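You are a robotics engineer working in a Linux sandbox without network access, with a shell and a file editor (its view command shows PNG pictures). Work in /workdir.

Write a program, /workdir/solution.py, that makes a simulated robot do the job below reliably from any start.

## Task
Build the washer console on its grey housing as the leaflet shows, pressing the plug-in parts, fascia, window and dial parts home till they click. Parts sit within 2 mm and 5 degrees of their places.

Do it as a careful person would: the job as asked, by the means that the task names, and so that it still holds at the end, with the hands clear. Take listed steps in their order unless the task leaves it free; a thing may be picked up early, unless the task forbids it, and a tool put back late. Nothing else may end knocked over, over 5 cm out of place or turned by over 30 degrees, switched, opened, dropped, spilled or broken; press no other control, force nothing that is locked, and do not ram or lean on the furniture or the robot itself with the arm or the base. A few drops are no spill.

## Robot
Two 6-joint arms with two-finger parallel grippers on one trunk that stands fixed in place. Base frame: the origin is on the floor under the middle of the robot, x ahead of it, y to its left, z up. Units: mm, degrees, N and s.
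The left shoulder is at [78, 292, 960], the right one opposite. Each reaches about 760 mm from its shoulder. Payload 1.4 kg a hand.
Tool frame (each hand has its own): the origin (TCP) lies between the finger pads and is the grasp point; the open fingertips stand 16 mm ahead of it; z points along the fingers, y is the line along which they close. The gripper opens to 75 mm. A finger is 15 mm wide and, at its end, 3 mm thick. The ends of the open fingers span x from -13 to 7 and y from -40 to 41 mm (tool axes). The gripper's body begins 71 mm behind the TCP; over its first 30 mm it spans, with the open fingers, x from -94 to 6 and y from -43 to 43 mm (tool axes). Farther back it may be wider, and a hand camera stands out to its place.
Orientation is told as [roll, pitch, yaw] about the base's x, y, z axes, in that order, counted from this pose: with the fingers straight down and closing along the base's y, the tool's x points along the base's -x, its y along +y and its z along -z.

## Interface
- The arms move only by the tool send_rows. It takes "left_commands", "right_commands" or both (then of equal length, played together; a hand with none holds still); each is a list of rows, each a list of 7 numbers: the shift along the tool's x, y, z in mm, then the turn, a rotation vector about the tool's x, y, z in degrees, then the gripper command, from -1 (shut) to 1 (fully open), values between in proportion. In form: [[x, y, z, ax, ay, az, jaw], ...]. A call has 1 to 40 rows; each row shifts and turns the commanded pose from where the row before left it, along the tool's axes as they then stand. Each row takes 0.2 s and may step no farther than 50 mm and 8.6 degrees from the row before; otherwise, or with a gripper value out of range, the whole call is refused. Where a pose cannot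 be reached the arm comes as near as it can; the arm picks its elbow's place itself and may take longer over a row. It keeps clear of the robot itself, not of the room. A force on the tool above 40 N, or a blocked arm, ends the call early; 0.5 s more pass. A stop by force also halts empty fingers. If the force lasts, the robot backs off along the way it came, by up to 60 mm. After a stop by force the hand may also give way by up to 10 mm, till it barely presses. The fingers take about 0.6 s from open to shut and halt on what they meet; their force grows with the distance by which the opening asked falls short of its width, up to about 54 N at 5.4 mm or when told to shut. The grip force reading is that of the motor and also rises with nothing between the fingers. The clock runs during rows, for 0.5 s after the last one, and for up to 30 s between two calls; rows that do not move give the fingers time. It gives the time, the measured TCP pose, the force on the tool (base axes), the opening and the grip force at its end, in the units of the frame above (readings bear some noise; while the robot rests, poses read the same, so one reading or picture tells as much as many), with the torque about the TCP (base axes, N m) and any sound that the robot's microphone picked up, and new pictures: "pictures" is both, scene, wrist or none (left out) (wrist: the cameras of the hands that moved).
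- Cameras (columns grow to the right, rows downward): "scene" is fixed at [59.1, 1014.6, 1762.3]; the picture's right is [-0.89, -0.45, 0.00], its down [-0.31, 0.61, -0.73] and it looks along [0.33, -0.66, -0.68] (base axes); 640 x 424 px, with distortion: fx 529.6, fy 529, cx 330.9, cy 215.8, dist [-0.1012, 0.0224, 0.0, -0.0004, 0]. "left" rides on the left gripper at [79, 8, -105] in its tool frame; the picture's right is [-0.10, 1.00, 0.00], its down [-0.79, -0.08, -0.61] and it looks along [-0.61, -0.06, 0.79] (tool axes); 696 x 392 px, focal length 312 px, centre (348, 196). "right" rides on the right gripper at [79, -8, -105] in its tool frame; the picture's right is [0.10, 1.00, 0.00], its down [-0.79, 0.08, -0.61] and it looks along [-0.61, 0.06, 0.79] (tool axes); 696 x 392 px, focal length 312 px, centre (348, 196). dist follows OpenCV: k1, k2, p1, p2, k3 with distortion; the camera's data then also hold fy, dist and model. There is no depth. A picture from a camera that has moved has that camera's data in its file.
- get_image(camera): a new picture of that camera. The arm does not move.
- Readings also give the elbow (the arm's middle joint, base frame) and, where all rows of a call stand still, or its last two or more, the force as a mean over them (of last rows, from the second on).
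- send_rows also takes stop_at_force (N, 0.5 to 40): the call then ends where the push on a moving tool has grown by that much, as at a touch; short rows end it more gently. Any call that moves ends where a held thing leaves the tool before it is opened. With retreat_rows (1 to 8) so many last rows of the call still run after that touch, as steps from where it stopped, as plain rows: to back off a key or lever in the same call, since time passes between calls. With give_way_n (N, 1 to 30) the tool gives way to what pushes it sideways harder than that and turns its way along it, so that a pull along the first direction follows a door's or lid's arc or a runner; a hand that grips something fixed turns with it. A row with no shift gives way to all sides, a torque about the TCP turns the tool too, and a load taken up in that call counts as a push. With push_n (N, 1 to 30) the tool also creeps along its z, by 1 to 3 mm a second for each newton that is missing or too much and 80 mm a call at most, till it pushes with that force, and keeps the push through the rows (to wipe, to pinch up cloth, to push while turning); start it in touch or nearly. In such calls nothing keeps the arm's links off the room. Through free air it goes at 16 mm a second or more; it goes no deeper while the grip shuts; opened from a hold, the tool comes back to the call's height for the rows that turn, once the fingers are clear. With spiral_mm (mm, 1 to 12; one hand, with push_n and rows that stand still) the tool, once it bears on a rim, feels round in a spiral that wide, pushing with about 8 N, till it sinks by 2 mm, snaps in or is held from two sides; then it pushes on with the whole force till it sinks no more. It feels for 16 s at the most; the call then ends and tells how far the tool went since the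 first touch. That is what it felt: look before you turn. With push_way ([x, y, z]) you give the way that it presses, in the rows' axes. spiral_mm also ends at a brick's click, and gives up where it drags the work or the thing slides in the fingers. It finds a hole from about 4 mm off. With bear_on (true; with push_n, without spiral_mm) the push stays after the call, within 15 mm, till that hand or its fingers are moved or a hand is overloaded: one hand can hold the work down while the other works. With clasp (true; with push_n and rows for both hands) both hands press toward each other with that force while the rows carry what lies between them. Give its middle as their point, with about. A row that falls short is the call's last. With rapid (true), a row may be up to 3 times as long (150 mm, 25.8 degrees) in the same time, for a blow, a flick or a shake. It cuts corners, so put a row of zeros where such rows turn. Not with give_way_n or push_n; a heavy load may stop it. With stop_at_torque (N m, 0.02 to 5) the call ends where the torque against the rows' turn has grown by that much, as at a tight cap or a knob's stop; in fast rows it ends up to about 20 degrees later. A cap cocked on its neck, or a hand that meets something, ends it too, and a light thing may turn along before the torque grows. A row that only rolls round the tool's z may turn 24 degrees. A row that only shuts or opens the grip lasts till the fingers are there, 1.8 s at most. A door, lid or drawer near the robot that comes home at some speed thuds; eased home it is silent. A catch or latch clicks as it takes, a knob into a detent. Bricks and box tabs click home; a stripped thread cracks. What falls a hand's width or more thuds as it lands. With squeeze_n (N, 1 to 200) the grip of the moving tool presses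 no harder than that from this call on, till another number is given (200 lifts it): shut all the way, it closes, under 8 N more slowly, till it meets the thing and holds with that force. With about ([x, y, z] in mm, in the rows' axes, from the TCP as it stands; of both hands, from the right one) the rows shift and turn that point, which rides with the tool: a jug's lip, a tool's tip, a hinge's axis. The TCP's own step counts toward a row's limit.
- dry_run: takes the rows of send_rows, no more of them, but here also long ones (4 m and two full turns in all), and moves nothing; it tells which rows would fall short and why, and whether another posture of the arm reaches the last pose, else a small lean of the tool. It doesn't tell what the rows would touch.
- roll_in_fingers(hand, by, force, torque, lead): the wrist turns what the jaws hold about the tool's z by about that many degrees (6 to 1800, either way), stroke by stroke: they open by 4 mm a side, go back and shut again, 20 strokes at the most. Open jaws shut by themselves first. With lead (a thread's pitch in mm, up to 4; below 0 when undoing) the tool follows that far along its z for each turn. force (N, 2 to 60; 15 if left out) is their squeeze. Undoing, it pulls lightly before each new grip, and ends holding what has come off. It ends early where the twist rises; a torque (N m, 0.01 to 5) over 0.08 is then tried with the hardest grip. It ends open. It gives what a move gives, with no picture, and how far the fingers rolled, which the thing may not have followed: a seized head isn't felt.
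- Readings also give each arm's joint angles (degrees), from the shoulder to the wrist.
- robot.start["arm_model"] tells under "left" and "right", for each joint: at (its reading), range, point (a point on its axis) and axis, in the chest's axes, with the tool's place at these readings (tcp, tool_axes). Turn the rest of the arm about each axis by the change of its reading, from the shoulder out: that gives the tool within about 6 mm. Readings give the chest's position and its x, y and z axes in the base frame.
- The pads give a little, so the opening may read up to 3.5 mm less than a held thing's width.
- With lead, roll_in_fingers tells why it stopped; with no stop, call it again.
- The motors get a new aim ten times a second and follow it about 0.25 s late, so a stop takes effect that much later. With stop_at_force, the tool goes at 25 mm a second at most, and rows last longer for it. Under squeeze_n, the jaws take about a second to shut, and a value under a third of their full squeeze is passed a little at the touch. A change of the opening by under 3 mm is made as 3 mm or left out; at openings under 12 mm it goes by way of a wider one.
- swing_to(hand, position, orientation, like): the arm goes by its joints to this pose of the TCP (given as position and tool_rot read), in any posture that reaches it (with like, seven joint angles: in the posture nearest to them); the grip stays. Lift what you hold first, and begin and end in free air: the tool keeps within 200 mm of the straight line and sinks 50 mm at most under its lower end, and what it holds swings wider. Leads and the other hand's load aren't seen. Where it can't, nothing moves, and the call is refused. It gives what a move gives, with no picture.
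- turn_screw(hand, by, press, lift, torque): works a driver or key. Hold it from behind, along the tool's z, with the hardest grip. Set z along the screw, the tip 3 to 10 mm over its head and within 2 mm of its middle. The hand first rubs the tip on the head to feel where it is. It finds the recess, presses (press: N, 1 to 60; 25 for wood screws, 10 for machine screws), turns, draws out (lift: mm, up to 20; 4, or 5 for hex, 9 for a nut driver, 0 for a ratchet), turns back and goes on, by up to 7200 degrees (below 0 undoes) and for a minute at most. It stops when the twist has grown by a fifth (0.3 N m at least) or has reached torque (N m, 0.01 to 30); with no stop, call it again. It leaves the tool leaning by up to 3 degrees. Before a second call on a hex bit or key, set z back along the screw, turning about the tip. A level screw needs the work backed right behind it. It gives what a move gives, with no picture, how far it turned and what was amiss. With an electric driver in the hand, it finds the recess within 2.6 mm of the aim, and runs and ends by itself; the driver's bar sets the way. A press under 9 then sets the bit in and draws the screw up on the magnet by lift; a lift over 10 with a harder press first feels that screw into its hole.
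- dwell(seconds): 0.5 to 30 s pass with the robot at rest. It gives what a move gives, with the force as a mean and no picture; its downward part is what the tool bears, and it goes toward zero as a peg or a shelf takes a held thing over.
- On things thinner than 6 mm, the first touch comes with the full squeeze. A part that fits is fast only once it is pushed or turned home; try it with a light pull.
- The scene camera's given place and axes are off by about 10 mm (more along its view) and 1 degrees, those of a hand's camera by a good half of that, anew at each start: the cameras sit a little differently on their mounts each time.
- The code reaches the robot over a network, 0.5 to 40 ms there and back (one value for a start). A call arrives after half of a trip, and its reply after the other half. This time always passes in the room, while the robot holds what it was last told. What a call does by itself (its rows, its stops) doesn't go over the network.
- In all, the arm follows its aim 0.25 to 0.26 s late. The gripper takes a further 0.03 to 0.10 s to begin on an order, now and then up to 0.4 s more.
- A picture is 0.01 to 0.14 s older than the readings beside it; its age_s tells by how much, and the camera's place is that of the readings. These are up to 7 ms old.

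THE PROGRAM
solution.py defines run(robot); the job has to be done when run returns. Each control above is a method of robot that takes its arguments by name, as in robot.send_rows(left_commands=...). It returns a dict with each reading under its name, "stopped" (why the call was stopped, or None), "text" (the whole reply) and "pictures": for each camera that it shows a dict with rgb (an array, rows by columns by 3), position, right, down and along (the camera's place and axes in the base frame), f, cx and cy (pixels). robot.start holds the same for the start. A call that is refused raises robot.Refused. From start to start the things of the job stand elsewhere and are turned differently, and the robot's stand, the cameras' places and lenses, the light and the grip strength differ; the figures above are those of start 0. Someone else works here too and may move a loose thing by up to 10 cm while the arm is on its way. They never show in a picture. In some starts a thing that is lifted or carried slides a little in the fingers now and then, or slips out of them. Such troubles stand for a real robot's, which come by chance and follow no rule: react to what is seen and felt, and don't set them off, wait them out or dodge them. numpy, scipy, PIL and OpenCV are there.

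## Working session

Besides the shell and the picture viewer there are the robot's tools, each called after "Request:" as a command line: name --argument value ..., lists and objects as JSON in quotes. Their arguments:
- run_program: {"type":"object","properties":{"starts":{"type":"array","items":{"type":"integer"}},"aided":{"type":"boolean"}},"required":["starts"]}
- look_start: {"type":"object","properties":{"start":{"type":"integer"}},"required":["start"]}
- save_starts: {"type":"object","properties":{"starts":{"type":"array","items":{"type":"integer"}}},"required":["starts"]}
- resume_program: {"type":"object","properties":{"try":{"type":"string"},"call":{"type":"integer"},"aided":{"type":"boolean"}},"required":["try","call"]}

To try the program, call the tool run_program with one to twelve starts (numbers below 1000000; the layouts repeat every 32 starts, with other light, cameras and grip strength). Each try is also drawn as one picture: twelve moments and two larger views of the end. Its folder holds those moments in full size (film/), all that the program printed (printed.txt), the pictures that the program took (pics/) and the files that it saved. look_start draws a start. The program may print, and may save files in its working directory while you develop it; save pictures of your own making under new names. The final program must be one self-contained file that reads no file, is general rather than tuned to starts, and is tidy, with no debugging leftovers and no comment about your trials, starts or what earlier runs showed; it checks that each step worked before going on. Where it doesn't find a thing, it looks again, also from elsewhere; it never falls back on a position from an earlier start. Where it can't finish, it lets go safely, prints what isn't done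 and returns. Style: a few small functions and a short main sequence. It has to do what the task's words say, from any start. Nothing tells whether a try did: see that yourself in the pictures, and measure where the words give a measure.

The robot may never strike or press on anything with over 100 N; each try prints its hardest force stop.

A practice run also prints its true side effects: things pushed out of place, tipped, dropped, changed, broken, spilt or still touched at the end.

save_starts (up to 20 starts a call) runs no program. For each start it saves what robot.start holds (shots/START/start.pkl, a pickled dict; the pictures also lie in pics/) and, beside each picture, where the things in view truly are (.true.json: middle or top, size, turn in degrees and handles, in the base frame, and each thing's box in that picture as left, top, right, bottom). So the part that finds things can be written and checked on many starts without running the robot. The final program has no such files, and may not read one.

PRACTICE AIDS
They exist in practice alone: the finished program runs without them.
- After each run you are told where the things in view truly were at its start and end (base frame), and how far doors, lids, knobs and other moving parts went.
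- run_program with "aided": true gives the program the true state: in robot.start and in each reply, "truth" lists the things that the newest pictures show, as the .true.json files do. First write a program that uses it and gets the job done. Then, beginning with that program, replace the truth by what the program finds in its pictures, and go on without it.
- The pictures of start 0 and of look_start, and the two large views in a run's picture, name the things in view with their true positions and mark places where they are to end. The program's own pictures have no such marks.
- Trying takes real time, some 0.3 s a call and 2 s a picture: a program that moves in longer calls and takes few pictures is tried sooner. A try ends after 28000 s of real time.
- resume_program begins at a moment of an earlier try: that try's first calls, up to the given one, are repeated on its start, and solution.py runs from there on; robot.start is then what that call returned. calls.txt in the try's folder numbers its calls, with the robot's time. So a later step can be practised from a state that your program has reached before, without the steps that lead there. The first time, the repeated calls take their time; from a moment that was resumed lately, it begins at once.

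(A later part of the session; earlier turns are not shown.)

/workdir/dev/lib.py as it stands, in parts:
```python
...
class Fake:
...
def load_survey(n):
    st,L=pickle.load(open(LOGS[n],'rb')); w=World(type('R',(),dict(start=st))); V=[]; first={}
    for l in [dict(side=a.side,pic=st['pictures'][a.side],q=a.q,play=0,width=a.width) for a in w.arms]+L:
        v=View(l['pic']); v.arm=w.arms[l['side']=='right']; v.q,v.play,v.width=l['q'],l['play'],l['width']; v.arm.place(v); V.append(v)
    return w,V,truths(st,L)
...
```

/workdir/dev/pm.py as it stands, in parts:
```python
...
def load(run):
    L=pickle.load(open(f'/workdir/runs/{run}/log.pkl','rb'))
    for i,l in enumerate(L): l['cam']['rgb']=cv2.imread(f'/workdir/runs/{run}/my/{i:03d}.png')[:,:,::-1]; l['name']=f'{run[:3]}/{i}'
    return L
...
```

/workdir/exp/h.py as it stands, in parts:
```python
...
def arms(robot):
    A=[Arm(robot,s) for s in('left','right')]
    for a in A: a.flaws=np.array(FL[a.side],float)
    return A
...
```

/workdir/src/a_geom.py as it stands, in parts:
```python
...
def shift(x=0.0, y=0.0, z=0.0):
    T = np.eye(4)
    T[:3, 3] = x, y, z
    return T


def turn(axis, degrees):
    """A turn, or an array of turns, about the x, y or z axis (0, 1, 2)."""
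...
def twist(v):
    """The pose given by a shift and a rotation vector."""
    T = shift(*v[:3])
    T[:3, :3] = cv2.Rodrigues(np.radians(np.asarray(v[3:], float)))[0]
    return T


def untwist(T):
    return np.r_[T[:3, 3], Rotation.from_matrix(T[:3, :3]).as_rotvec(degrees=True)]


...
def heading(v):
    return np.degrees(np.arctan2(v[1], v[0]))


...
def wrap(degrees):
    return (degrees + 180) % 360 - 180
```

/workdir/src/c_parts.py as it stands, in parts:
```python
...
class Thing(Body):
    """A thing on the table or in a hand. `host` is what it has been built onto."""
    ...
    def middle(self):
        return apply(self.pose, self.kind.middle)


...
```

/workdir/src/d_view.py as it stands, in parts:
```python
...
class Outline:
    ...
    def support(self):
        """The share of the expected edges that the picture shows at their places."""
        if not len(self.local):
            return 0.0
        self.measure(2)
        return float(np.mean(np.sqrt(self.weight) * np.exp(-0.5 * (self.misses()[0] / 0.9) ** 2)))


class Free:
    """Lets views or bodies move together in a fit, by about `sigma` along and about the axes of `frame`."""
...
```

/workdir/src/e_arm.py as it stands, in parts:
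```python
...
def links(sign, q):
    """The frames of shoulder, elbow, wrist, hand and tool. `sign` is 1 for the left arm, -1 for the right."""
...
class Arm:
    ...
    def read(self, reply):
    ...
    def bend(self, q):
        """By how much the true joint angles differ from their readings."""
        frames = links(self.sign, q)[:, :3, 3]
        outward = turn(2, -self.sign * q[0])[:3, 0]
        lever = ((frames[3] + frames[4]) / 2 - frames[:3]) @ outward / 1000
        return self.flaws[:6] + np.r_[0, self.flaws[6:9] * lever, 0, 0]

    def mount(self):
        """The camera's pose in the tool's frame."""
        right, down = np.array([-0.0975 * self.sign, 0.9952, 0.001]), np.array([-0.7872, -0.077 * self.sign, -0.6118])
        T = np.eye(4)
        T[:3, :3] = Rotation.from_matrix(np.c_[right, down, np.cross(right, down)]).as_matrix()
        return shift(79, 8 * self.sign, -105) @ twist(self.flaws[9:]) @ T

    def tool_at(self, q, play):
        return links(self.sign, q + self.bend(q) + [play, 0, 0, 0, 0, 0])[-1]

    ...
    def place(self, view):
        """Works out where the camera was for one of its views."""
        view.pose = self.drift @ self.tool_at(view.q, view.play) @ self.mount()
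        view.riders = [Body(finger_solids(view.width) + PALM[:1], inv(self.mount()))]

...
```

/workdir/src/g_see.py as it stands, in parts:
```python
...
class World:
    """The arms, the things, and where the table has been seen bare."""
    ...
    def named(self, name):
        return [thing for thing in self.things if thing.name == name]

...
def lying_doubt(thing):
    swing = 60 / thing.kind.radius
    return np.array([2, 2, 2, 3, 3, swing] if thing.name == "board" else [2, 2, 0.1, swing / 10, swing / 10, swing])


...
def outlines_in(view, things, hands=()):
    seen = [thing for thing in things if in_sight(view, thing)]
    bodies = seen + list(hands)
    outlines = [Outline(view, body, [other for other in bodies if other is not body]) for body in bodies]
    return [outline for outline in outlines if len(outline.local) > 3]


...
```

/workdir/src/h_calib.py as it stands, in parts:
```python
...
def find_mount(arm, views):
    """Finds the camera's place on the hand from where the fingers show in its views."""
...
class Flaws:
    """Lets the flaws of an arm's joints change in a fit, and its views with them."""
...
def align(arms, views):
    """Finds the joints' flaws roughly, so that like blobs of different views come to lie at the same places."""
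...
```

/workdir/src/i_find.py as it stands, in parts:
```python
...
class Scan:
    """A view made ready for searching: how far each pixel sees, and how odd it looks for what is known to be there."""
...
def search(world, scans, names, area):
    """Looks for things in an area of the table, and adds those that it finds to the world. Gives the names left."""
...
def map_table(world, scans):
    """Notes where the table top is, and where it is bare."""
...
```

View /workdir/v/a.png

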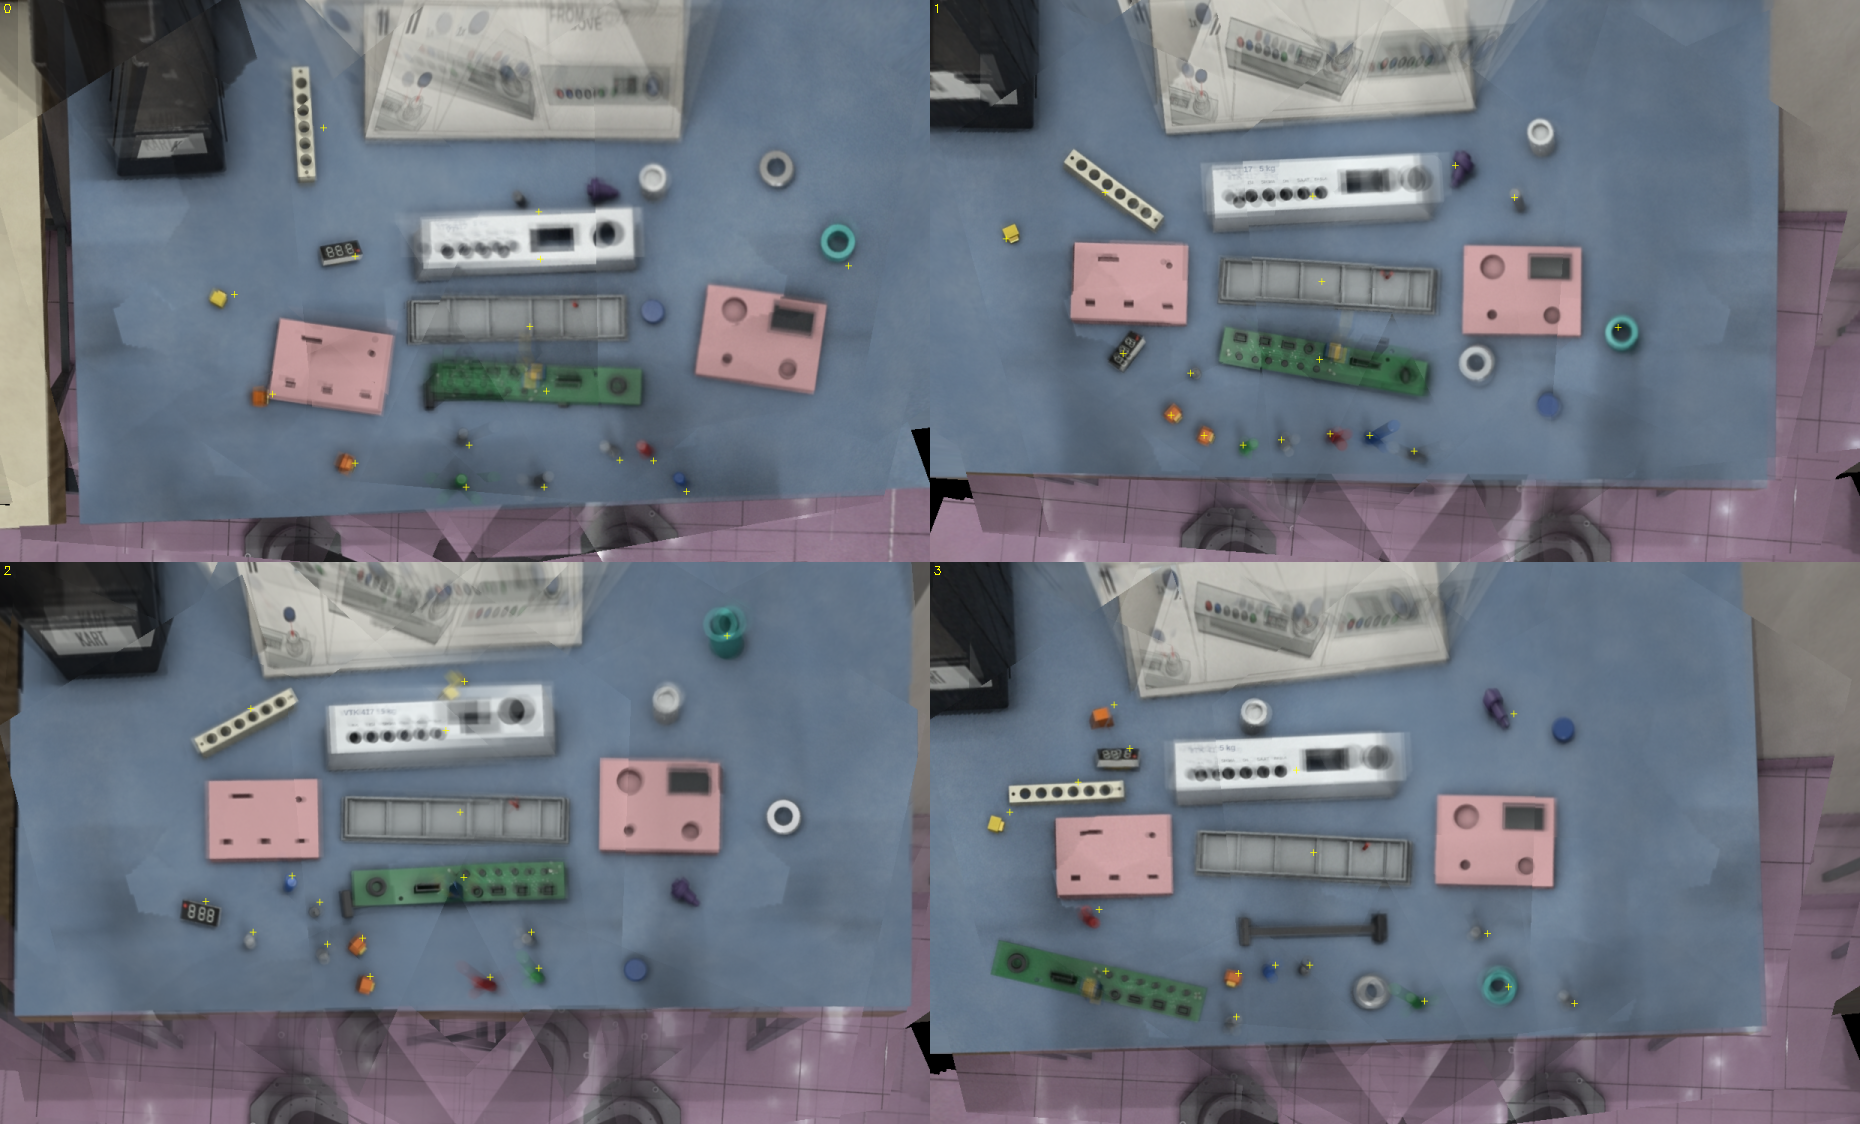

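```bash
cd /workdir && cat > /tmp/c.py <<'EOF'
exec(open('/workdir/dev/lib.py').read())
for n in map(int,sys.argv[1:]):
    w,V,T=load_survey(n); t=time.time()
    for a in w.arms: find_mount(a,[v for v in V if v.arm is a])
    align(w.arms,V); S=[Scan(v,[]) for v in V]; map_table(w,S)
    left=search(w,S,['housing','plug tray','dial tray','fascia','board','key frame'],((170,-640),(960,640)))
    print(n,left,time.time()-t)
    pickle.dump(([(x.name,x.pose) for x in w.things],[a.flaws for a in w.arms]),open(f'/workdir/dev/big{n}.pkl','wb'))
EOF
export OMP_NUM_THREADS=1 OPENBLAS_NUM_THREADS=1; python3 /tmp/c.py 3 0 5 7 & python3 /tmp/c.py 8 12 18 31; wait
cat >> dev/lib.py <<'EOF'
def load_state(n,tag):
    w,V,T=load_survey(n); th,fl=pickle.load(open(f'/workdir/dev/{tag}{n}.pkl','rb')); w.things=[Thing(*x) for x in th]
    for a,f in zip(w.arms,fl): a.flaws=f
    for v in V: v.arm.place(v)
    return w,V,T
def save_state(w,n,tag): pickle.dump(([(x.name,x.pose) for x in w.things],[a.flaws for a in w.arms]),open(f'/workdir/dev/{tag}{n}.pkl','wb'))
def errs(w,T):
    return ' '.join(f"{t['kind']} {(x.middle()-t['centre']).round(1)} {wrap(2*(heading(x.pose[:3,0])-t['yaw']))/2:.1f}" for t in T for x in w.named(t['kind']) if x.kind.radius>60)
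EOF
cat > /tmp/d.py <<'EOF'
exec(open('/workdir/dev/lib.py').read())
for n in map(int,sys.argv[1:]):
    w,V,T=load_state(n,'big'); print(n,errs(w,T)); t=time.time()
    things=w.things
    for reaches in ((8,6,5),(6, 5, 4), (4, 3, 3), (3, 2, 2),(2,2)):
        frees = [Flaws(arm, V) for arm in w.arms] + [Free([thing], lying_doubt(thing) * [20, 20, 1, 1, 1, 20], shift(*thing.middle())) for thing in things]
        frees += [Free([view], np.array([0.4, 0.4, 0.4, 0.1, 0.1, 0.1]), view.pose) for view in V]
        O=[outline for view in V for outline in outlines_in(view, things)]
        fit(O, frees, reaches)
        s=[support(O,x) for x in things]; rv=np.array([f.value for f in frees[-len(V):]])
        for view in V: view.arm.place(view)
        print('  ',errs(w,T),np.round(s,2),rv.std(0))
    print(w.arms[0].flaws,w.arms[1].flaws,time.time()-t,sep='\n')
EOF
python3 /tmp/d.py 3 5 7
```

```text
3 [] 17.761088132858276
0 [] 18.398514986038208
5 [] 16.649913787841797
7 [] 17.749157428741455
8 [] 17.40407419204712
12 [] 18.36834454536438
18 [] 17.853136777877808
31 [] 17.005549669265747
3 housing [11.6 17.5 -0.8] 1.3 board [10.7 12.5  0.8] 2.5 key frame [-0.8 26.5 -0.4] 2.2 fascia [12.8 21.2  0.1] 1.8
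   housing [ 8.7 15.5 -0.8] 1.6 board [ 9.8 12.4  0.1] 2.4 key frame [-0.3 24.3 -0.5] 2.2 fascia [ 9.5 18.5 -0. ] 1.9 [0.75 0.72 0.68 0.81 0.57 0.76] [0.28 0.34 0.48 0.1  0.17 0.19]
   housing [ 8.5 15.4 -0.8] 1.6 board [ 9.6 12.4  0.1] 2.4 key frame [-0.3 24.2 -0.7] 2.2 fascia [ 9.4 18.4 -0.1] 1.9 [0.75 0.72 0.68 0.82 0.58 0.77] [0.3  0.33 0.49 0.1  0.17 0.19]
   housing [ 8.4 15.5 -0.8] 1.6 board [ 9.5 12.4  0.2] 2.4 key frame [-0.4 24.3 -0.8] 2.2 fascia [ 9.3 18.5 -0.1] 1.9 [0.75 0.72 0.68 0.82 0.58 0.77] [0.3  0.32 0.47 0.1  0.17 0.18]
   housing [ 8.3 15.6 -0.8] 1.6 board [ 9.4 12.5  0.3] 2.4 key frame [-0.5 24.4 -0.9] 2.2 fascia [ 9.2 18.6 -0.2] 1.9 [0.75 0.72 0.68 0.82 0.58 0.77] [0.3  0.31 0.46 0.09 0.16 0.18]
   housing [ 8.1 15.5 -0.7] 1.6 board [ 9.2 12.5  0.3] 2.4 key frame [-0.6 24.4 -1.1] 2.2 fascia [ 9.1 18.6 -0.2] 1.9 [0.75 0.72 0.68 0.82 0.58 0.77] [0.3  0.3  0.45 0.09 0.16 0.18]
[-1.43 -0.61 -0.64  0.83  1.85 -1.04  1.11  3.43  1.81 -7.91 -0.59  7.24 -0.01 -0.4  -0.62]
[ 2.3  -1.05 -0.88 -3.56 -0.13 -2.17  1.88  2.57  1.83  6.97  0.01 -7.14  0.04 -0.27  0.13]
6.883925437927246
5 housing [-11.6   4.1  -1. ] 1.4 board [-7.5  6.4 -6.2] 0.4 key frame [-22.2   7.   -0.3] 0.5 fascia [-2.4  4.8  0.1] -0.4
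   housing [-7.6 -2.4 -1. ] -0.3 board [-8.3 -1.9  0. ] -0.2 key frame [-7.6 -3.4 -0.4] 0.1 fascia [-7.8 -3.1 -0. ] -0.4 [0.79 0.75 0.74 0.83 0.59 0.81] [0.24 0.24 0.27 0.09 0.12 0.17]
   housing [-7.8 -2.3 -1. ] -0.3 board [-8.4 -1.8  0.1] -0.2 key frame [-7.6 -3.2 -0.5] 0.1 fascia [-7.9 -2.9 -0.1] -0.4 [0.8  0.75 0.75 0.83 0.59 0.81] [0.25 0.24 0.26 0.09 0.12 0.18]
   housing [-7.8 -2.  -1. ] -0.3 board [-8.5 -1.5  0.2] -0.2 key frame [-7.8 -2.8 -0.5] 0.1 fascia [-8.  -2.6 -0.1] -0.4 [0.8  0.75 0.75 0.83 0.59 0.82] [0.24 0.2  0.26 0.09 0.12 0.17]
   housing [-7.9 -1.8 -0.9] -0.2 board [-8.6 -1.3  0.2] -0.2 key frame [-7.9 -2.5 -0.6] 0.1 fascia [-8.1 -2.3 -0.2] -0.4 [0.8  0.75 0.75 0.83 0.59 0.81] [0.23 0.18 0.26 0.08 0.12 0.17]
   housing [-8.3 -1.2 -0.9] -0.2 board [-8.9 -0.9  0.2] -0.1 key frame [-8.4 -1.9 -0.6] 0.1 fascia [-8.5 -1.7 -0.2] -0.3 [0.8  0.75 0.74 0.83 0.59 0.82] [0.24 0.18 0.26 0.09 0.11 0.17]
[ 0.48 -0.37 -0.72  1.81  0.8  -0.39  0.83  2.9   1.6  -2.32 -1.72  1.97 -0.1   0.31 -0.56]
[ 0.07 -0.68 -0.34  1.68 -0.08 -2.35  1.24  3.17  2.69  6.96  2.87  2.61 -0.36  0.22  0.58]
7.297102689743042
7 housing [-6.6 10.9 -1.5] 1.5 board [-13.3   9.4  -0.9] 1.9 key frame [-16.9  14.5  -0.4] 1.8 fascia [ 1.  15.9  0.1] 1.9
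   housing [-0.1 11.  -1.2] 1.0 board [-6.5  7.7  0.5] 1.5 key frame [-7.2 13.5 -0.5] 1.4 fascia [-1.2 13.3 -0.2] 0.9 [0.78 0.74 0.72 0.82 0.57 0.79] [0.37 0.37 0.46 0.13 0.15 0.22]
   housing [-0.3 10.9 -1.1] 1.0 board [-6.7  7.5  0.7] 1.5 key frame [-7.3 13.4 -0.6] 1.3 fascia [-1.3 13.1 -0.3] 0.9 [0.78 0.75 0.72 0.82 0.58 0.8 ] [0.38 0.37 0.46 0.14 0.15 0.22]
   housing [-0.5 11.  -1.1] 1.0 board [-7.   7.6  0.8] 1.5 key frame [-7.5 13.5 -0.7] 1.3 fascia [-1.5 13.3 -0.4] 0.9 [0.78 0.75 0.72 0.82 0.58 0.8 ] [0.36 0.36 0.47 0.13 0.14 0.22]
   housing [-0.7 11.1 -1.1] 1.0 board [-7.2  7.7  0.9] 1.5 key frame [-7.7 13.6 -0.7] 1.3 fascia [-1.7 13.4 -0.5] 0.9 [0.78 0.75 0.72 0.82 0.58 0.8 ] [0.33 0.36 0.47 0.13 0.14 0.21]
   housing [-0.8 11.1 -1.1] 1.0 board [-7.3  7.7  1. ] 1.5 key frame [-7.8 13.6 -0.8] 1.3 fascia [-1.8 13.4 -0.5] 0.9 [0.78 0.75 0.72 0.82 0.58 0.8 ] [0.33 0.36 0.47 0.12 0.14 0.21]
[-1.21 -0.67 -0.64  1.05  0.37 -0.51  1.25  3.36  3.34 -2.39 -3.75  4.37 -0.31  0.16 -0.36]
[ 1.46 -1.03 -0.48 -2.29  0.19  0.18  1.49  3.46  2.55  3.63  1.49 -2.48 -0.05 -0.08 -0.07]
6.657228708267212
```

```bash
cd /workdir && cat > /tmp/d.py <<'EOF'
exec(open('/workdir/dev/lib.py').read())
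for n in map(int,sys.argv[1:]):
    w,V,T=load_state(n,'big'); things=w.things
    for k,reaches in enumerate(((8,6,5),(6, 5, 4), (4, 3, 3), (3, 2, 2),(2,2),(2,2))):
        frees = [Flaws(arm, V) for arm in w.arms]*(k<4) + [Free([thing], lying_doubt(thing) * [20, 20, 1, 1, 1, 20], shift(*thing.middle())) for thing in things]
        frees += [Free([view], np.array([0.4, 0.4, 0.4, 0.1, 0.1, 0.1])*(1 if k<4 else 4), view.pose) for view in V]
        O=[outline for view in V for outline in outlines_in(view, things)]
        C=fit(O, frees, reaches)
        if k<4:
            for view in V: view.arm.place(view)
    A=[(x.middle(),t['centre']) for t in T for x in w.named(t['kind'])]; a=np.array([p[0] for p in A])[:,:2]; b=np.array([p[1] for p in A])[:,:2]
    a0,b0=a-a.mean(0),b-b.mean(0); th=np.degrees(np.arctan2((a0[:,0]*b0[:,1]-a0[:,1]*b0[:,0]).sum(),(a0*b0).sum()))
    G=shift(*b.mean(0))@turn(2,th)@shift(*-a.mean(0)); print(n,th,(a0@turn(2,th)[:2,:2].T-b0).ravel())
    out=[]
    for i,v in enumerate(V):
        f=Free([v],np.array([20,20,20,3,3,3.]),v.pose); C=fit([o for o in O if o.view is v],[f],(2,))
        out.append(dict(sign=v.arm.sign,q=v.q,play=v.play,pose=G@v.pose,C=C,flaws=v.arm.flaws,width=v.width))
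    pickle.dump(out,open(f'/workdir/dev/cams{n}.pkl','wb'))
EOF
export OMP_NUM_THREADS=1 OPENBLAS_NUM_THREADS=1; python3 /tmp/d.py 3 0 5 7 & python3 /tmp/d.py 8 12 18 31; wait
cat > /tmp/e.py <<'EOF'
exec(open('/workdir/dev/lib.py').read())
from scipy.optimize import least_squares
def model(p,d,arm):
    arm.flaws=np.r_[p[:9],d['flaws'][9:]+p[9:15]]
    T=arm.tool_at(d['q'],d['play']*p[21])
    B=shift(60,300*arm.sign,960)
    return B@twist(p[15:21])@inv(B)@T@twist(p[22:28])@arm.mount()
base=np.r_[USUAL_FLAWS[:9],np.zeros(12),1,np.zeros(6)]
sets={'joints':np.r_[FLAW_DOUBT,np.zeros(19)],'+mount':np.r_[FLAW_DOUBT,6,6,6,.5,.5,.5,np.zeros(13)],'+mountxyz':np.r_[FLAW_DOUBT,6,6,6,np.zeros(16)],'+basexyz':np.r_[FLAW_DOUBT,np.zeros(6),8,8,8,np.zeros(10)],'+base':np.r_[FLAW_DOUBT,np.zeros(6),8,8,8,1,1,0,np.zeros(7)],'all':np.r_[FLAW_DOUBT,6,6,6,.5,.5,.5,8,8,8,1,1,0,2,np.zeros(6)]}
for n in (3,0,5,7,8,12,18,31):
    D=pickle.load(open(f'/workdir/dev/cams{n}.pkl','rb')); w=World(Fake(n))
    for arm in w.arms:
        d_=[d for d in D if d['sign']==arm.sign]; line=[]
        for name,s in sets.items():
            def res(x):
                p=base+x*s
                return np.r_[np.concatenate([np.linalg.solve(np.linalg.cholesky(d['C']*4+np.diag([.5,.5,.5,.1,.1,.1])**2),untwist(inv(d['pose'])@model(p,d,arm))) for d in d_]),x]
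            r=least_squares(res,np.zeros(28),method='lm'); line.append(f'{name} {2*r.cost:.0f}'); p=base+r.x*s
        print(n,arm.side[0],*line,'|',p[:9].round(1),p[9:15].round(1),p[15:22].round(1))
EOF
python3 /tmp/e.py
```

```text
8 -5.297413677050194 [ -76.38   40.62  -76.38   45.54  -62.82   25.22  215.59 -111.39]
12 -0.48851713783926065 [ 0.14 -0.13 -0.38 -0.33  0.37  0.62 -0.13 -0.17]
18 -1.2633375665418813 [-0.07 -0.43  0.07  0.02  0.01  0.26 -0.01  0.15]
31 0.560445308558416 [-0.26 -0.46 -0.03  0.25  0.01  0.17  0.28  0.05]
3 -1.873362112925031 [-0.44 -0.05 -0.08 -0.32  0.47  0.41  0.05 -0.04]
0 -1.1202465229056995 [-39.12  17.37 -38.76  21.6  -26.88  12.39 104.76 -51.36]
5 0.19373495403356222 [ 0.37  0.09 -0.23  0.27 -0.25 -0.18  0.11 -0.17]
7 -1.301451275470667 [ 0.25 -0.04 -0.13  0.04  0.09  0.31 -0.21 -0.32]
3 l joints 214 +mount 185 +mountxyz 209 +basexyz 133 +base 65 all 18 | [ 0.4  0.4 -0.6  1.3  1.7 -0.9  1.   1.9  1.7] [-0.2  0.3 -1.8  0.1 -0.3  0.1] [ 3.8 -2.5 -4.1 -0.1 -1.1  0.   0.8]
3 r joints 760 +mount 567 +mountxyz 592 +basexyz 115 +base 113 all 27 | [ 0.3 -0.1 -0.8 -3.5 -0.1 -2.2  1.3  1.9  1.7] [-0.1  0.  -1.7 -0.1 -0.5 -0.1] [-16.2  -0.7  -1.6   0.2  -0.5   0.    0.9]
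0 l joints 7815 +mount 7089 +mountxyz 7360 +basexyz 102 +base 97 all 65 | [ 2.1 -0.3 -0.3 -0.6 -1.3  1.5  1.1  2.2  1.8] [-0.2  0.4 -1.   0.2 -0.2 -0.1] [-32.   39.2  -0.3   0.1  -0.4   0.    0.8]
0 r joints 4911 +mount 3723 +mountxyz 3850 +basexyz 107 +base 106 all 86 | [-2.7 -0.9  0.4  1.6 -0.7 -1.9  1.3  2.5  1.9] [-0.5  0.5 -1.9 -0.  -0.1 -0.1] [-44.3  37.1  -1.5  -0.   -0.    0.    1.1]
5 l joints 215 +mount 186 +mountxyz 198 +basexyz 76 +base 55 all 22 | [ 0.2  0.5 -0.8  2.   0.9 -0.4  0.6  2.   1.5] [ 0.4  0.6 -2.4  0.1 -0.3  0. ] [ 7.5 -1.4 -2.9 -0.1 -0.6  0.   0.7]
5 r joints 290 +mount 229 +mountxyz 243 +basexyz 86 +base 67 all 23 | [ 0.1  0.5 -0.2  1.9 -0.2 -2.3  0.7  1.8  1.7] [ 0.2 -0.1 -2.2 -0.  -0.3 -0.1] [ 9.1  1.  -2.2 -0.  -0.8  0.   1.1]
7 l joints 227 +mount 191 +mountxyz 200 +basexyz 155 +base 81 all 28 | [ 0.2  1.1 -0.5  1.2  0.2 -0.3  0.8  1.7  1.4] [-0.2  0.6 -2.9  0.1 -0.3  0. ] [ 4.8 -0.  -3.9  0.1 -1.5  0.   0.6]
7 r joints 216 +mount 123 +mountxyz 137 +basexyz 95 +base 66 all 23 | [ 0.2  0.6 -0.3 -2.2  0.   0.2  1.   1.9  1. ] [ 0.2  0.8 -2.5 -0.  -0.3  0. ] [-8.5 -1.9 -1.2  0.1 -1.1  0.   0.6]
8 l joints 19248 +mount 16699 +mountxyz 17433 +basexyz 221 +base 185 all 145 | [ 3.9  0.7 -0.5  2.   0.5 -1.4  0.5  2.   1.7] [-0.7 -0.  -3.   0.  -0.1  0.1] [-51.4  59.9  -5.2  -0.1  -1.2   0.    0.9]
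8 r joints 40468 +mount 30061 +mountxyz 31207 +basexyz 385 +base 354 all 267 | [-3.2  0.5 -0.  -2.3  0.9 -2.6  1.1  1.7  1.2] [-0.2  0.5 -0.7  0.1 -0.5 -0.2] [-105.2   63.6    2.     0.1   -0.8    0.     1. ]
12 l joints 208 +mount 149 +mountxyz 156 +basexyz 80 +base 60 all 22 | [ 0.1  0.2 -0.2 -2.4  0.4 -0.   1.   2.2  1.1] [ 0.4  0.1 -1.2  0.1 -0.4  0. ] [-8.  -0.9  3.   0.2 -0.6  0.   0.8]
12 r joints 384 +mount 281 +mountxyz 309 +basexyz 86 +base 75 all 16 | [-0.1  0.2 -0.7 -2.9  0.1 -0.6  1.   1.9  1.3] [-0.1  0.6 -1.7 -0.  -0.4 -0. ] [-13.    0.8   0.1  -0.   -0.5   0.    0.8]
18 l joints 610 +mount 546 +mountxyz 581 +basexyz 91 +base 69 all 20 | [ 0.4  0.2 -0.3  2.9  1.2 -2.1  1.1  1.9  1.2] [-0.3  0.2 -2.3  0.1 -0.3  0.1] [13.1 -2.5 -4.4 -0.2 -0.8  0.   0.7]
18 r joints 90 +mount 37 +mountxyz 68 +basexyz 90 +base 84 all 21 | [ 0.3  0.3 -0.6 -0.1  0.9  1.5  1.   1.5  1.5] [ 0.5 -0.  -2.5 -0.1 -0.4  0.1] [-0.6 -0.2 -2.9  0.1 -0.7  0.   0.8]
31 l joints 216 +mount 199 +mountxyz 206 +basexyz 152 +base 45 all 17 | [ 0.5  1.  -0.2  0.6  1.3  0.7  0.8  2.2  2. ] [ 0.   0.4 -1.4  0.2 -0.2 -0. ] [ 4.3  0.5 -1.  -0.  -1.5  0.   0.5]
31 r joints 368 +mount 290 +mountxyz 306 +basexyz 90 +base 74 all 31 | [-0.6  0.5 -0.8  2.9 -1.6  0.4  0.8  1.5  2. ] [-0.1 -0.1 -2.7 -0.1 -0.2  0. ] [ 9.7 -1.6 -4.2 -0.2 -0.5  0.   0.9]
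```

```bash
cd /workdir && sed -i "s/things=w.things$/things=w.things=[x for x in w.things if x.name!='key frame' or n not in (0,8)]/" /tmp/d.py && export OMP_NUM_THREADS=1 OPENBLAS_NUM_THREADS=1; python3 /tmp/d.py 0 & python3 /tmp/d.py 8; wait
cat > /tmp/e.py <<'EOF'
exec(open('/workdir/dev/lib.py').read())
from scipy.optimize import least_squares
from scipy.sparse import lil_matrix
NM='j0 j1 j2 j3 j4 j5 s1 s2 s3 mx my mz mrx mry mrz bx by bz brx bry play rad s4 s5 s0 b2y'.split()
def model(p,d,arm):
    arm.flaws=np.r_[p[:9],d['flaws'][9:]+p[9:15]*[1,arm.sign,1,arm.sign,1,arm.sign]]
    q=d['q']; F=links(arm.sign,q); out=turn(2,-arm.sign*q[0])[:3,0]; side=np.cross(UP,out)
    com=(F[3,:3,3]+F[4,:3,3])/2
    ax4=(F[2]@np.array([1,0,0,0.]))[:3]*arm.sign; t4=np.cross(com-F[3,:3,3],-UP)@ax4/1000
    T=links(arm.sign,q+arm.bend(q)+[d['play']*p[20],0,0,0,p[22]*t4*10,0])[-1]
    B=shift(60,300*arm.sign,960); lev=(com-B[:3,3])/1000
    return B@twist(np.r_[p[15:18]*[1,arm.sign,1]+p[21]*out,p[18]*arm.sign-p[24]*lev[1],p[19]+p[24]*lev[0]+p[25]*lev[0],0])@inv(B)@T@arm.mount()
base=np.r_[USUAL_FLAWS[:9],np.zeros(11),1,np.zeros(5)]
data=[]
for n in (3,0,5,7,8,12,18,31):
    D=pickle.load(open(f'/workdir/dev/cams{n}.pkl','rb')); w=World(Fake(n))
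    for arm in w.arms:
        d_=[d for d in D if d['sign']==arm.sign]
        W=[np.linalg.inv(np.linalg.cholesky(d['C']*4+np.diag([.3,.3,.3,.06,.06,.06])**2)) for d in d_]
        def res(p): return np.concatenate([M@untwist(inv(d['pose'])@model(p,d,arm)) for d,M in zip(d_,W)])
        s=np.r_[FLAW_DOUBT,3,3,3,.5,.5,.5,10,10,5,1,1,1,5,1,1,1,1]
        r=least_squares(lambda x:np.r_[res(base+x*s),x],np.zeros(len(s)),method='lm'); p=base+r.x*s
        J=np.array([(res(p+e*1e-3)-res(p))*1e3 for e in np.eye(len(p))]).T
        data.append((n,arm.side,J,res(p)-J@p))
pickle.dump((NM,base,s,data),open('/tmp/lin.pkl','wb'))
EOF
python3 /tmp/e.py
cat > /tmp/f.py <<'EOF'
import pickle,numpy as np
np.set_printoptions(precision=2,suppress=True,linewidth=200)
NM,mu,s,data=pickle.load(open('/tmp/lin.pkl','rb'))
S=np.diag(s**2.); mask=np.eye(len(s)); 
for a,b in (('j3','bx'),('j4','by')): i,j=NM.index(a),NM.index(b); mask[i,j]=mask[j,i]=1
noise=1
for it in range(300):
    P=[];C=[];R=[]
    for n,side,J,r in data:
        c=np.linalg.inv(J.T@J/noise+np.linalg.inv(S)); p=c@(-J.T@r/noise+np.linalg.solve(S,mu)); P.append(p); C.append(c); R.append(((J@p+r)**2).sum()+np.trace(J@c@J.T))
    P=np.array(P); mu=P.mean(0); S=(np.cov(P.T,bias=True)+np.mean(C,0))*mask+1e-6*np.eye(len(s)); noise=np.mean(R)/60
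print('noise',noise)
for i,k in enumerate(NM): print(k,round(mu[i],2),round(S[i,i]**.5,2),end=' | ')
print()
for (n,side,J,r),p,rr in zip(data,P,R): print(n,side[0],round(rr),p[:6],p[15:18])
print(np.linalg.lstsq(np.c_[P[:,:6],np.ones(16)],P[:,15:18],rcond=None)[0])
EOF
python3 /tmp/f.py
```

```text
0 11.914973733305928 [-50.37   9.56 -48.92  -9.79  99.29   0.23]
8 18.376501859542024 [-105.18    2.78  -99.76  -23.85  204.94   21.07]
noise 0.6169219302583782
j0 0.12 8.01 | j1 0.8 0.27 | j2 -0.56 0.25 | j3 0.12 2.09 | j4 0.24 0.88 | j5 -0.62 1.34 | s1 0.16 0.02 | s2 1.68 0.1 | s3 2.68 0.58 | mx 0.32 0.11 | my 0.14 0.07 | mz -1.53 0.1 | mrx 0.06 0.01 | mry -0.18 0.09 | mrz 0.07 0.09 | bx -9.95 46.57 | by -3.06 45.96 | bz -1.17 1.82 | brx 0.02 0.15 | bry -1.07 0.36 | play 0.68 0.09 | rad -1.46 0.85 | s4 0.56 0.13 | s5 0.0 1.0 | s0 -0.13 0.03 | b2y 0.91 0.04 | 
3 l 26 [ 0.43  0.88 -0.67  1.22  1.62 -0.91] [ 4.38 -2.52 -3.22]
3 r 36 [ 0.23  0.58 -0.97 -3.6  -0.11 -2.23] [-15.82   0.34  -0.52]
0 l 40 [-10.94   0.53  -0.62  -0.61  -1.37   1.51] [-81.44 -77.43  -0.33]
0 r 50 [10.26  0.34 -0.21  1.64 -0.63 -1.93] [42.21 66.65 -0.24]
5 l 38 [ 0.23  0.7  -0.69  1.89  0.86 -0.48] [ 7.98 -1.07 -2.14]
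5 r 29 [ 0.11  0.88 -0.34  1.84 -0.25 -2.27] [10.42 -1.02 -1.64]
7 l 49 [ 0.2   1.19 -0.4   1.11  0.14 -0.33] [ 5.15  0.12 -2.36]
7 r 39 [ 0.19  1.03 -0.4  -2.39 -0.01  0.45] [-8.37  1.36  0.02]
8 l 54 [-19.71   0.82  -0.62   2.1    0.43  -1.33] [-161.19 -123.64   -4.03]
8 r 41 [20.3   1.08 -0.56 -2.18  0.92 -2.8 ] [28.25 90.54  2.04]
12 l 44 [ 0.05  0.64 -0.4  -2.24  0.41  0.02] [-7.84 -0.86  1.6 ]
12 r 24 [-0.04  0.69 -0.84 -2.93  0.24 -0.4 ] [-12.8   -1.08   0.96]
18 l 23 [ 0.36  0.7  -0.48  2.83  1.12 -2.09] [13.54 -2.82 -3.19]
18 r 30 [ 0.36  0.63 -0.71 -0.18  0.9   1.62] [ 0.45  0.47 -1.77]
31 l 30 [ 0.48  1.23 -0.23  0.62  1.2   0.69] [ 5.13  0.25 -1.27]
31 r 41 [-0.56  0.84 -0.9   2.74 -1.66  0.52] [10.81  1.71 -2.6 ]
[[  5.84   5.84   0.08]
 [-13.48  -8.89  -0.88]
 [ -0.59   3.97   2.18]
 [  5.39   0.86  -0.63]
 [  1.09  -1.29  -0.41]
 [  7.92   1.4    0.08]
 [  3.83   6.65   0.98]]
```

```bash
cd /workdir && python3 - <<'EOF'
exec(open('/workdir/dev/lib.py').read())
for n in (0,8):
    w,V,T=load_state(n,'big'); print(n,errs(w,T)); print([(x.name,x.middle()) for x in w.things])
EOF
sed -i "s/^S=np.diag/data=[d for d in data if d[0] not in (0,8)]\nS=np.diag/; s/np.ones(16)/np.ones(len(P))/" /tmp/f.py; python3 /tmp/f.py
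```

```text
0 housing [-1.3 -8.5 -1.5] -1.4 board [-1.9 -6.8 -4.1] -0.9 key frame [  1.3 -10.1  -0.4] -1.2 fascia [142.2 -71.8   0.1] -1.1
[('dial tray', array([ 510.15, -169.29,  746.04])), ('fascia', array([781.24,  38.21, 756.12])), ('housing', array([523.67,  89.5 , 747.5 ])), ('plug tray', array([521.07, 352.45, 746.14])), ('board', array([419.14,  94.22, 758.93])), ('key frame', array([645.25, 376.95, 745.64]))]
8 housing [-1.6  3.8 -0.3] 0.7 board [-2.1  3.3  2.1] 0.7 key frame [-4.7  8.5 -0.1] 0.9 fascia [ 312.2 -115.5    0.1] 5.9
[('dial tray', array([ 430.22, -206.49,  746.14])), ('fascia', array([811.16, -44.54, 756.07])), ('housing', array([391.36,  55.78, 748.66])), ('plug tray', array([414.52, 317.96, 746.26])), ('board', array([312.87,  53.29, 765.1 ])), ('key frame', array([610.35, 283.51, 745.9 ]))]
noise 0.5649958461836032
j0 0.18 0.25 | j1 0.95 0.28 | j2 -0.67 0.19 | j3 0.1 2.21 | j4 0.38 0.83 | j5 -0.51 1.18 | s1 0.52 0.02 | s2 1.71 0.03 | s3 2.54 0.07 | mx 0.41 0.15 | my -0.0 0.09 | mz -1.59 0.04 | mrx 0.06 0.01 | mry -0.19 0.06 | mrz 0.01 0.09 | bx 1.03 9.46 | by -0.37 1.35 | bz -1.44 1.54 | brx -0.02 0.1 | bry -1.16 0.3 | play 0.64 0.08 | rad -1.51 0.15 | s4 0.61 0.05 | s5 0.0 1.0 | s0 -0.5 0.02 | b2y 0.81 0.19 | 
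3 l 24 [ 0.44  0.98 -0.71  1.18  1.63 -0.98] [ 4.39 -2.51 -3.07]
3 r 36 [ 0.23  0.56 -0.89 -3.65 -0.11 -2.29] [-15.82   0.37  -0.47]
5 l 37 [ 0.23  0.81 -0.77  1.88  0.85 -0.55] [ 8.24 -1.11 -2.01]
5 r 29 [ 0.16  1.1  -0.49  1.94 -0.23 -2.28] [ 9.87 -0.56 -2.08]
7 l 50 [ 0.21  1.36 -0.6   1.15  0.13 -0.39] [ 5.59  0.13 -2.35]
7 r 38 [ 0.18  1.14 -0.5  -2.35  0.    0.37] [-8.73  1.3  -0.16]
12 l 46 [ 0.06  0.85 -0.62 -2.18  0.44 -0.04] [-7.91 -0.81  1.23]
12 r 23 [-0.01  0.78 -0.87 -2.95  0.26 -0.42] [-12.59  -0.9    1.  ]
18 l 22 [ 0.37  0.79 -0.56  2.89  1.13 -2.14] [13.32 -2.66 -3.5 ]
18 r 29 [ 0.34  0.69 -0.75 -0.17  0.91  1.52] [ 0.17  0.28 -1.85]
31 l 30 [ 0.44  1.4  -0.41  0.68  1.19  0.59] [ 4.84  0.1  -1.54]
31 r 43 [-0.51  0.95 -0.91  2.72 -1.64  0.51] [11.04  1.98 -2.5 ]
[[ 0.18  5.27 -5.77]
 [-1.65  0.33 -0.41]
 [ 6.72 -0.88  3.88]
 [ 4.23 -0.05 -0.66]
 [-0.29 -2.49  1.03]
 [ 0.18  0.69 -0.03]
 [ 6.89 -0.9   2.25]]
```

```bash
cd /workdir && sed -i "s/x.name!='key frame' or/x.name!='fascia' or/" /tmp/d.py && export OMP_NUM_THREADS=1 OPENBLAS_NUM_THREADS=1; python3 /tmp/d.py 0 & python3 /tmp/d.py 8; wait; python3 /tmp/e.py
cat > /tmp/f.py <<'EOF'
import pickle,numpy as np
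np.set_printoptions(precision=2,suppress=True,linewidth=200)
NM,mu0,s0,data=pickle.load(open('/tmp/lin.pkl','rb'))
for drop in ('s5','s5 rad','s5 rad s4','s5 rad s0 b2y','s5 rad s4 s0 b2y','s5 rad s4 s0 b2y brx bry','s5 rad s4 s0 b2y brx bry mx my mz mrx mry mrz'):
    s=s0.copy(); mu=mu0.copy(); off=[NM.index(k) for k in drop.split()]; s[off]=1e-4
    S=np.diag(s**2.); mask=np.eye(len(s)); 
    for a,b in (('j3','bx'),): i,j=NM.index(a),NM.index(b); mask[i,j]=mask[j,i]=1
    noise=1
    for it in range(400):
        P=[];C=[];R=[]
        for n,side,J,r in data:
            c=np.linalg.inv(J.T@J/noise+np.linalg.inv(S)); p=c@(-J.T@r/noise+np.linalg.solve(S,mu)); P.append(p); C.append(c); R.append(((J@p+r)**2).sum()+np.trace(J@c@J.T))
        P=np.array(P); mu=P.mean(0); S=(np.cov(P.T,bias=True)+np.mean(C,0))*mask+1e-10*np.eye(len(s)); noise=np.mean(R)/60
    print(drop,'noise',noise)
    for i,k in enumerate(NM):
        if i not in off: print(k,round(mu[i],2),round(S[i,i]**.5,2),end=' | ')
    print(); A=np.c_[P[:,3:6],np.ones(len(P))]; c=np.linalg.lstsq(A,P[:,15:18],rcond=None)[0]; print(c.T.ravel(),(A@c-P[:,15:18]).std(0))
EOF
python3 /tmp/f.py
```

```text
0 1.2465900517553465 [-0.18 -0.07  0.   -0.2   0.18  0.26]
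8 -1.6311014470565681 [ 0.15  0.24  0.11  0.01 -0.26 -0.25]
s5 noise 0.6190869987906706
j0 0.13 0.29 | j1 0.93 0.28 | j2 -0.66 0.2 | j3 0.1 2.07 | j4 0.24 0.87 | j5 -0.63 1.33 | s1 0.49 0.02 | s2 1.85 0.19 | s3 2.52 0.47 | mx 0.37 0.09 | my 0.08 0.06 | mz -1.54 0.07 | mrx 0.05 0.0 | mry -0.18 0.07 | mrz 0.06 0.1 | bx 1.35 9.01 | by -0.32 1.43 | bz -1.42 1.4 | brx -0.01 0.09 | bry -1.14 0.32 | play 0.67 0.09 | rad -1.6 0.48 | s4 0.6 0.12 | s0 -0.55 0.02 | b2y 0.88 0.05 | 
[ 4.32  0.11 -0.13  0.79 -0.11 -1.04  0.53  0.27 -0.55 -0.04 -0.03 -1.37] [0.88 0.51 0.63]
s5 rad noise 0.6396771597811219
j0 0.14 0.29 | j1 0.44 0.3 | j2 -0.14 0.18 | j3 0.09 2.07 | j4 0.24 0.87 | j5 -0.6 1.33 | s1 0.66 0.02 | s2 1.13 0.25 | s3 3.08 0.45 | mx 0.25 0.12 | my 0.01 0.07 | mz -1.43 0.08 | mrx 0.04 0.0 | mry -0.17 0.07 | mrz 0.08 0.1 | bx 1.14 8.98 | by -0.09 1.42 | bz -1.62 1.4 | brx -0.03 0.1 | bry -1.21 0.3 | play 0.69 0.1 | s4 0.57 0.13 | s0 -0.17 0.02 | b2y 1.03 0.17 | 
[ 4.32  0.14 -0.09  0.67 -0.12 -1.05  0.5   0.47 -0.54 -0.04  0.   -1.56] [0.8  0.53 0.66]
s5 rad s4 noise 0.7377025350847856
j0 0.14 0.28 | j1 0.5 0.27 | j2 -0.08 0.16 | j3 0.28 2.08 | j4 0.27 0.87 | j5 -0.62 1.33 | s1 -0.63 0.02 | s2 0.14 0.37 | s3 3.34 0.33 | mx 0.15 0.15 | my 0.15 0.06 | mz -2.44 0.15 | mrx 0.08 0.0 | mry -0.29 0.07 | mrz 0.06 0.1 | bx 1.0 9.0 | by -0.25 1.42 | bz -2.91 1.4 | brx -0.02 0.1 | bry -1.15 0.29 | play 0.73 0.08 | s0 1.1 0.02 | b2y 0.88 0.08 | 
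[ 4.31  0.12 -0.07 -0.28 -0.11 -1.06  0.5   0.39 -0.54 -0.05  0.01 -2.74] [0.73 0.5  0.61]
s5 rad s0 b2y noise 0.6816320386811738
j0 0.14 0.29 | j1 0.23 0.27 | j2 -0.17 0.17 | j3 0.09 2.07 | j4 0.26 0.88 | j5 -0.6 1.33 | s1 1.37 0.02 | s2 1.13 0.29 | s3 2.98 0.23 | mx 0.23 0.12 | my 0.02 0.07 | mz -1.49 0.09 | mrx 0.03 0.0 | mry -0.16 0.07 | mrz 0.08 0.1 | bx 0.99 9.02 | by -0.13 1.44 | bz -1.62 1.42 | brx -0.06 0.1 | bry -0.92 0.3 | play 0.7 0.09 | s4 0.58 0.11 | 
[ 4.33  0.14 -0.07  0.54 -0.11 -1.07  0.5   0.46 -0.54 -0.09  0.03 -1.54] [0.78 0.53 0.65]
s5 rad s4 s0 b2y noise 0.8225444921130676
j0 0.14 0.28 | j1 0.48 0.27 | j2 -0.18 0.1 | j3 0.3 2.09 | j4 0.31 0.88 | j5 -0.64 1.33 | s1 1.08 0.02 | s2 0.15 0.39 | s3 3.16 0.12 | mx 0.2 0.15 | my 0.18 0.06 | mz -2.63 0.13 | mrx 0.09 0.0 | mry -0.32 0.07 | mrz 0.05 0.09 | bx 0.71 8.99 | by -0.28 1.43 | bz -3.14 1.42 | brx -0.06 0.1 | bry -0.91 0.29 | play 0.74 0.07 | 
[ 4.29  0.08 -0.05 -0.65 -0.1  -1.06  0.49  0.39 -0.55 -0.1   0.04 -2.91] [0.53 0.5  0.59]
s5 rad s4 s0 b2y brx bry noise 2.3007878633612955
j0 -0.05 0.25 | j1 -0.64 0.02 | j2 -0.1 0.01 | j3 0.19 2.15 | j4 0.32 0.88 | j5 -0.84 1.33 | s1 1.29 0.03 | s2 1.24 0.05 | s3 3.24 0.63 | mx 0.25 0.24 | my -0.12 0.08 | mz -2.46 0.06 | mrx -0.01 0.0 | mry -0.31 0.06 | mrz 0.09 0.07 | bx 1.81 8.98 | by -1.58 1.56 | bz -1.96 1.38 | play 0.91 0.01 | 
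[ 4.17  0.06 -0.01  0.97 -0.12 -1.25  0.45 -0.78 -0.59  0.21  0.12 -1.81] [0.19 0.44 0.33]
s5 rad s4 s0 b2y brx bry mx my mz mrx mry mrz noise 4.033468193777995
j0 0.06 0.24 | j1 -0.75 0.02 | j2 -0.47 0.01 | j3 -0.26 2.16 | j4 0.37 0.88 | j5 -0.81 1.35 | s1 1.36 0.02 | s2 4.01 0.08 | s3 2.34 0.13 | bx 1.37 9.08 | by -0.85 1.65 | bz 1.74 1.39 | play 0.89 0.02 | 
[ 4.19  0.02 -0.01  2.43 -0.09 -1.31  0.46 -0.01 -0.59  0.22  0.05  1.54] [0.08 0.52 0.31]
```

```bash
cd /workdir && sed -i "s/^for drop in .*/for drop in ('s5 rad s0 b2y brx mx my mz mrx mry mrz','s5 rad s0 b2y brx mx my mz mrx mrz','s5 rad s0 b2y brx mx my mrx mrz'):/" /tmp/f.py; python3 /tmp/f.py
```

```text
s5 rad s0 b2y brx mx my mz mrx mry mrz noise 0.9321728047588898
j0 0.13 0.28 | j1 -0.0 0.34 | j2 -0.29 0.08 | j3 -0.19 2.12 | j4 0.19 0.86 | j5 -0.68 1.37 | s1 1.46 0.03 | s2 2.82 0.05 | s3 2.31 0.41 | bx 0.96 9.01 | by -0.12 1.5 | bz 0.51 1.42 | bry -0.88 0.33 | play 0.7 0.09 | s4 1.0 0.15 | 
[ 4.25  0.07 -0.02  1.75 -0.08 -1.12  0.57  0.46 -0.55 -0.13  0.02  0.44] [0.25 0.55 0.59]
s5 rad s0 b2y brx mx my mz mrx mrz noise 0.8496565623874038
j0 0.13 0.28 | j1 0.13 0.32 | j2 -0.28 0.17 | j3 -0.12 2.07 | j4 0.18 0.86 | j5 -0.69 1.37 | s1 1.28 0.02 | s2 2.46 0.08 | s3 2.61 0.44 | mry -0.1 0.07 | bx 0.84 9.02 | by -0.08 1.52 | bz 0.39 1.3 | bry -0.88 0.33 | play 0.75 0.09 | s4 0.78 0.08 | 
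[ 4.34  0.15 -0.07  1.28 -0.09 -1.14  0.57  0.51 -0.5  -0.07 -0.01  0.34] [0.62 0.53 0.58]
s5 rad s0 b2y brx mx my mrx mrz noise 0.7880062897896924
j0 0.1 0.28 | j1 0.14 0.32 | j2 -0.18 0.18 | j3 0.03 2.08 | j4 0.18 0.86 | j5 -0.72 1.37 | s1 1.35 0.02 | s2 1.42 0.11 | s3 2.55 0.44 | mz -1.56 0.12 | mry -0.13 0.07 | bx 0.88 9.02 | by -0.31 1.5 | bz -1.53 1.34 | bry -0.86 0.33 | play 0.72 0.09 | s4 0.59 0.09 | 
[ 4.33  0.16 -0.07  0.68 -0.1  -1.11  0.58  0.31 -0.52 -0.07 -0.01 -1.51] [0.7  0.52 0.58]
```

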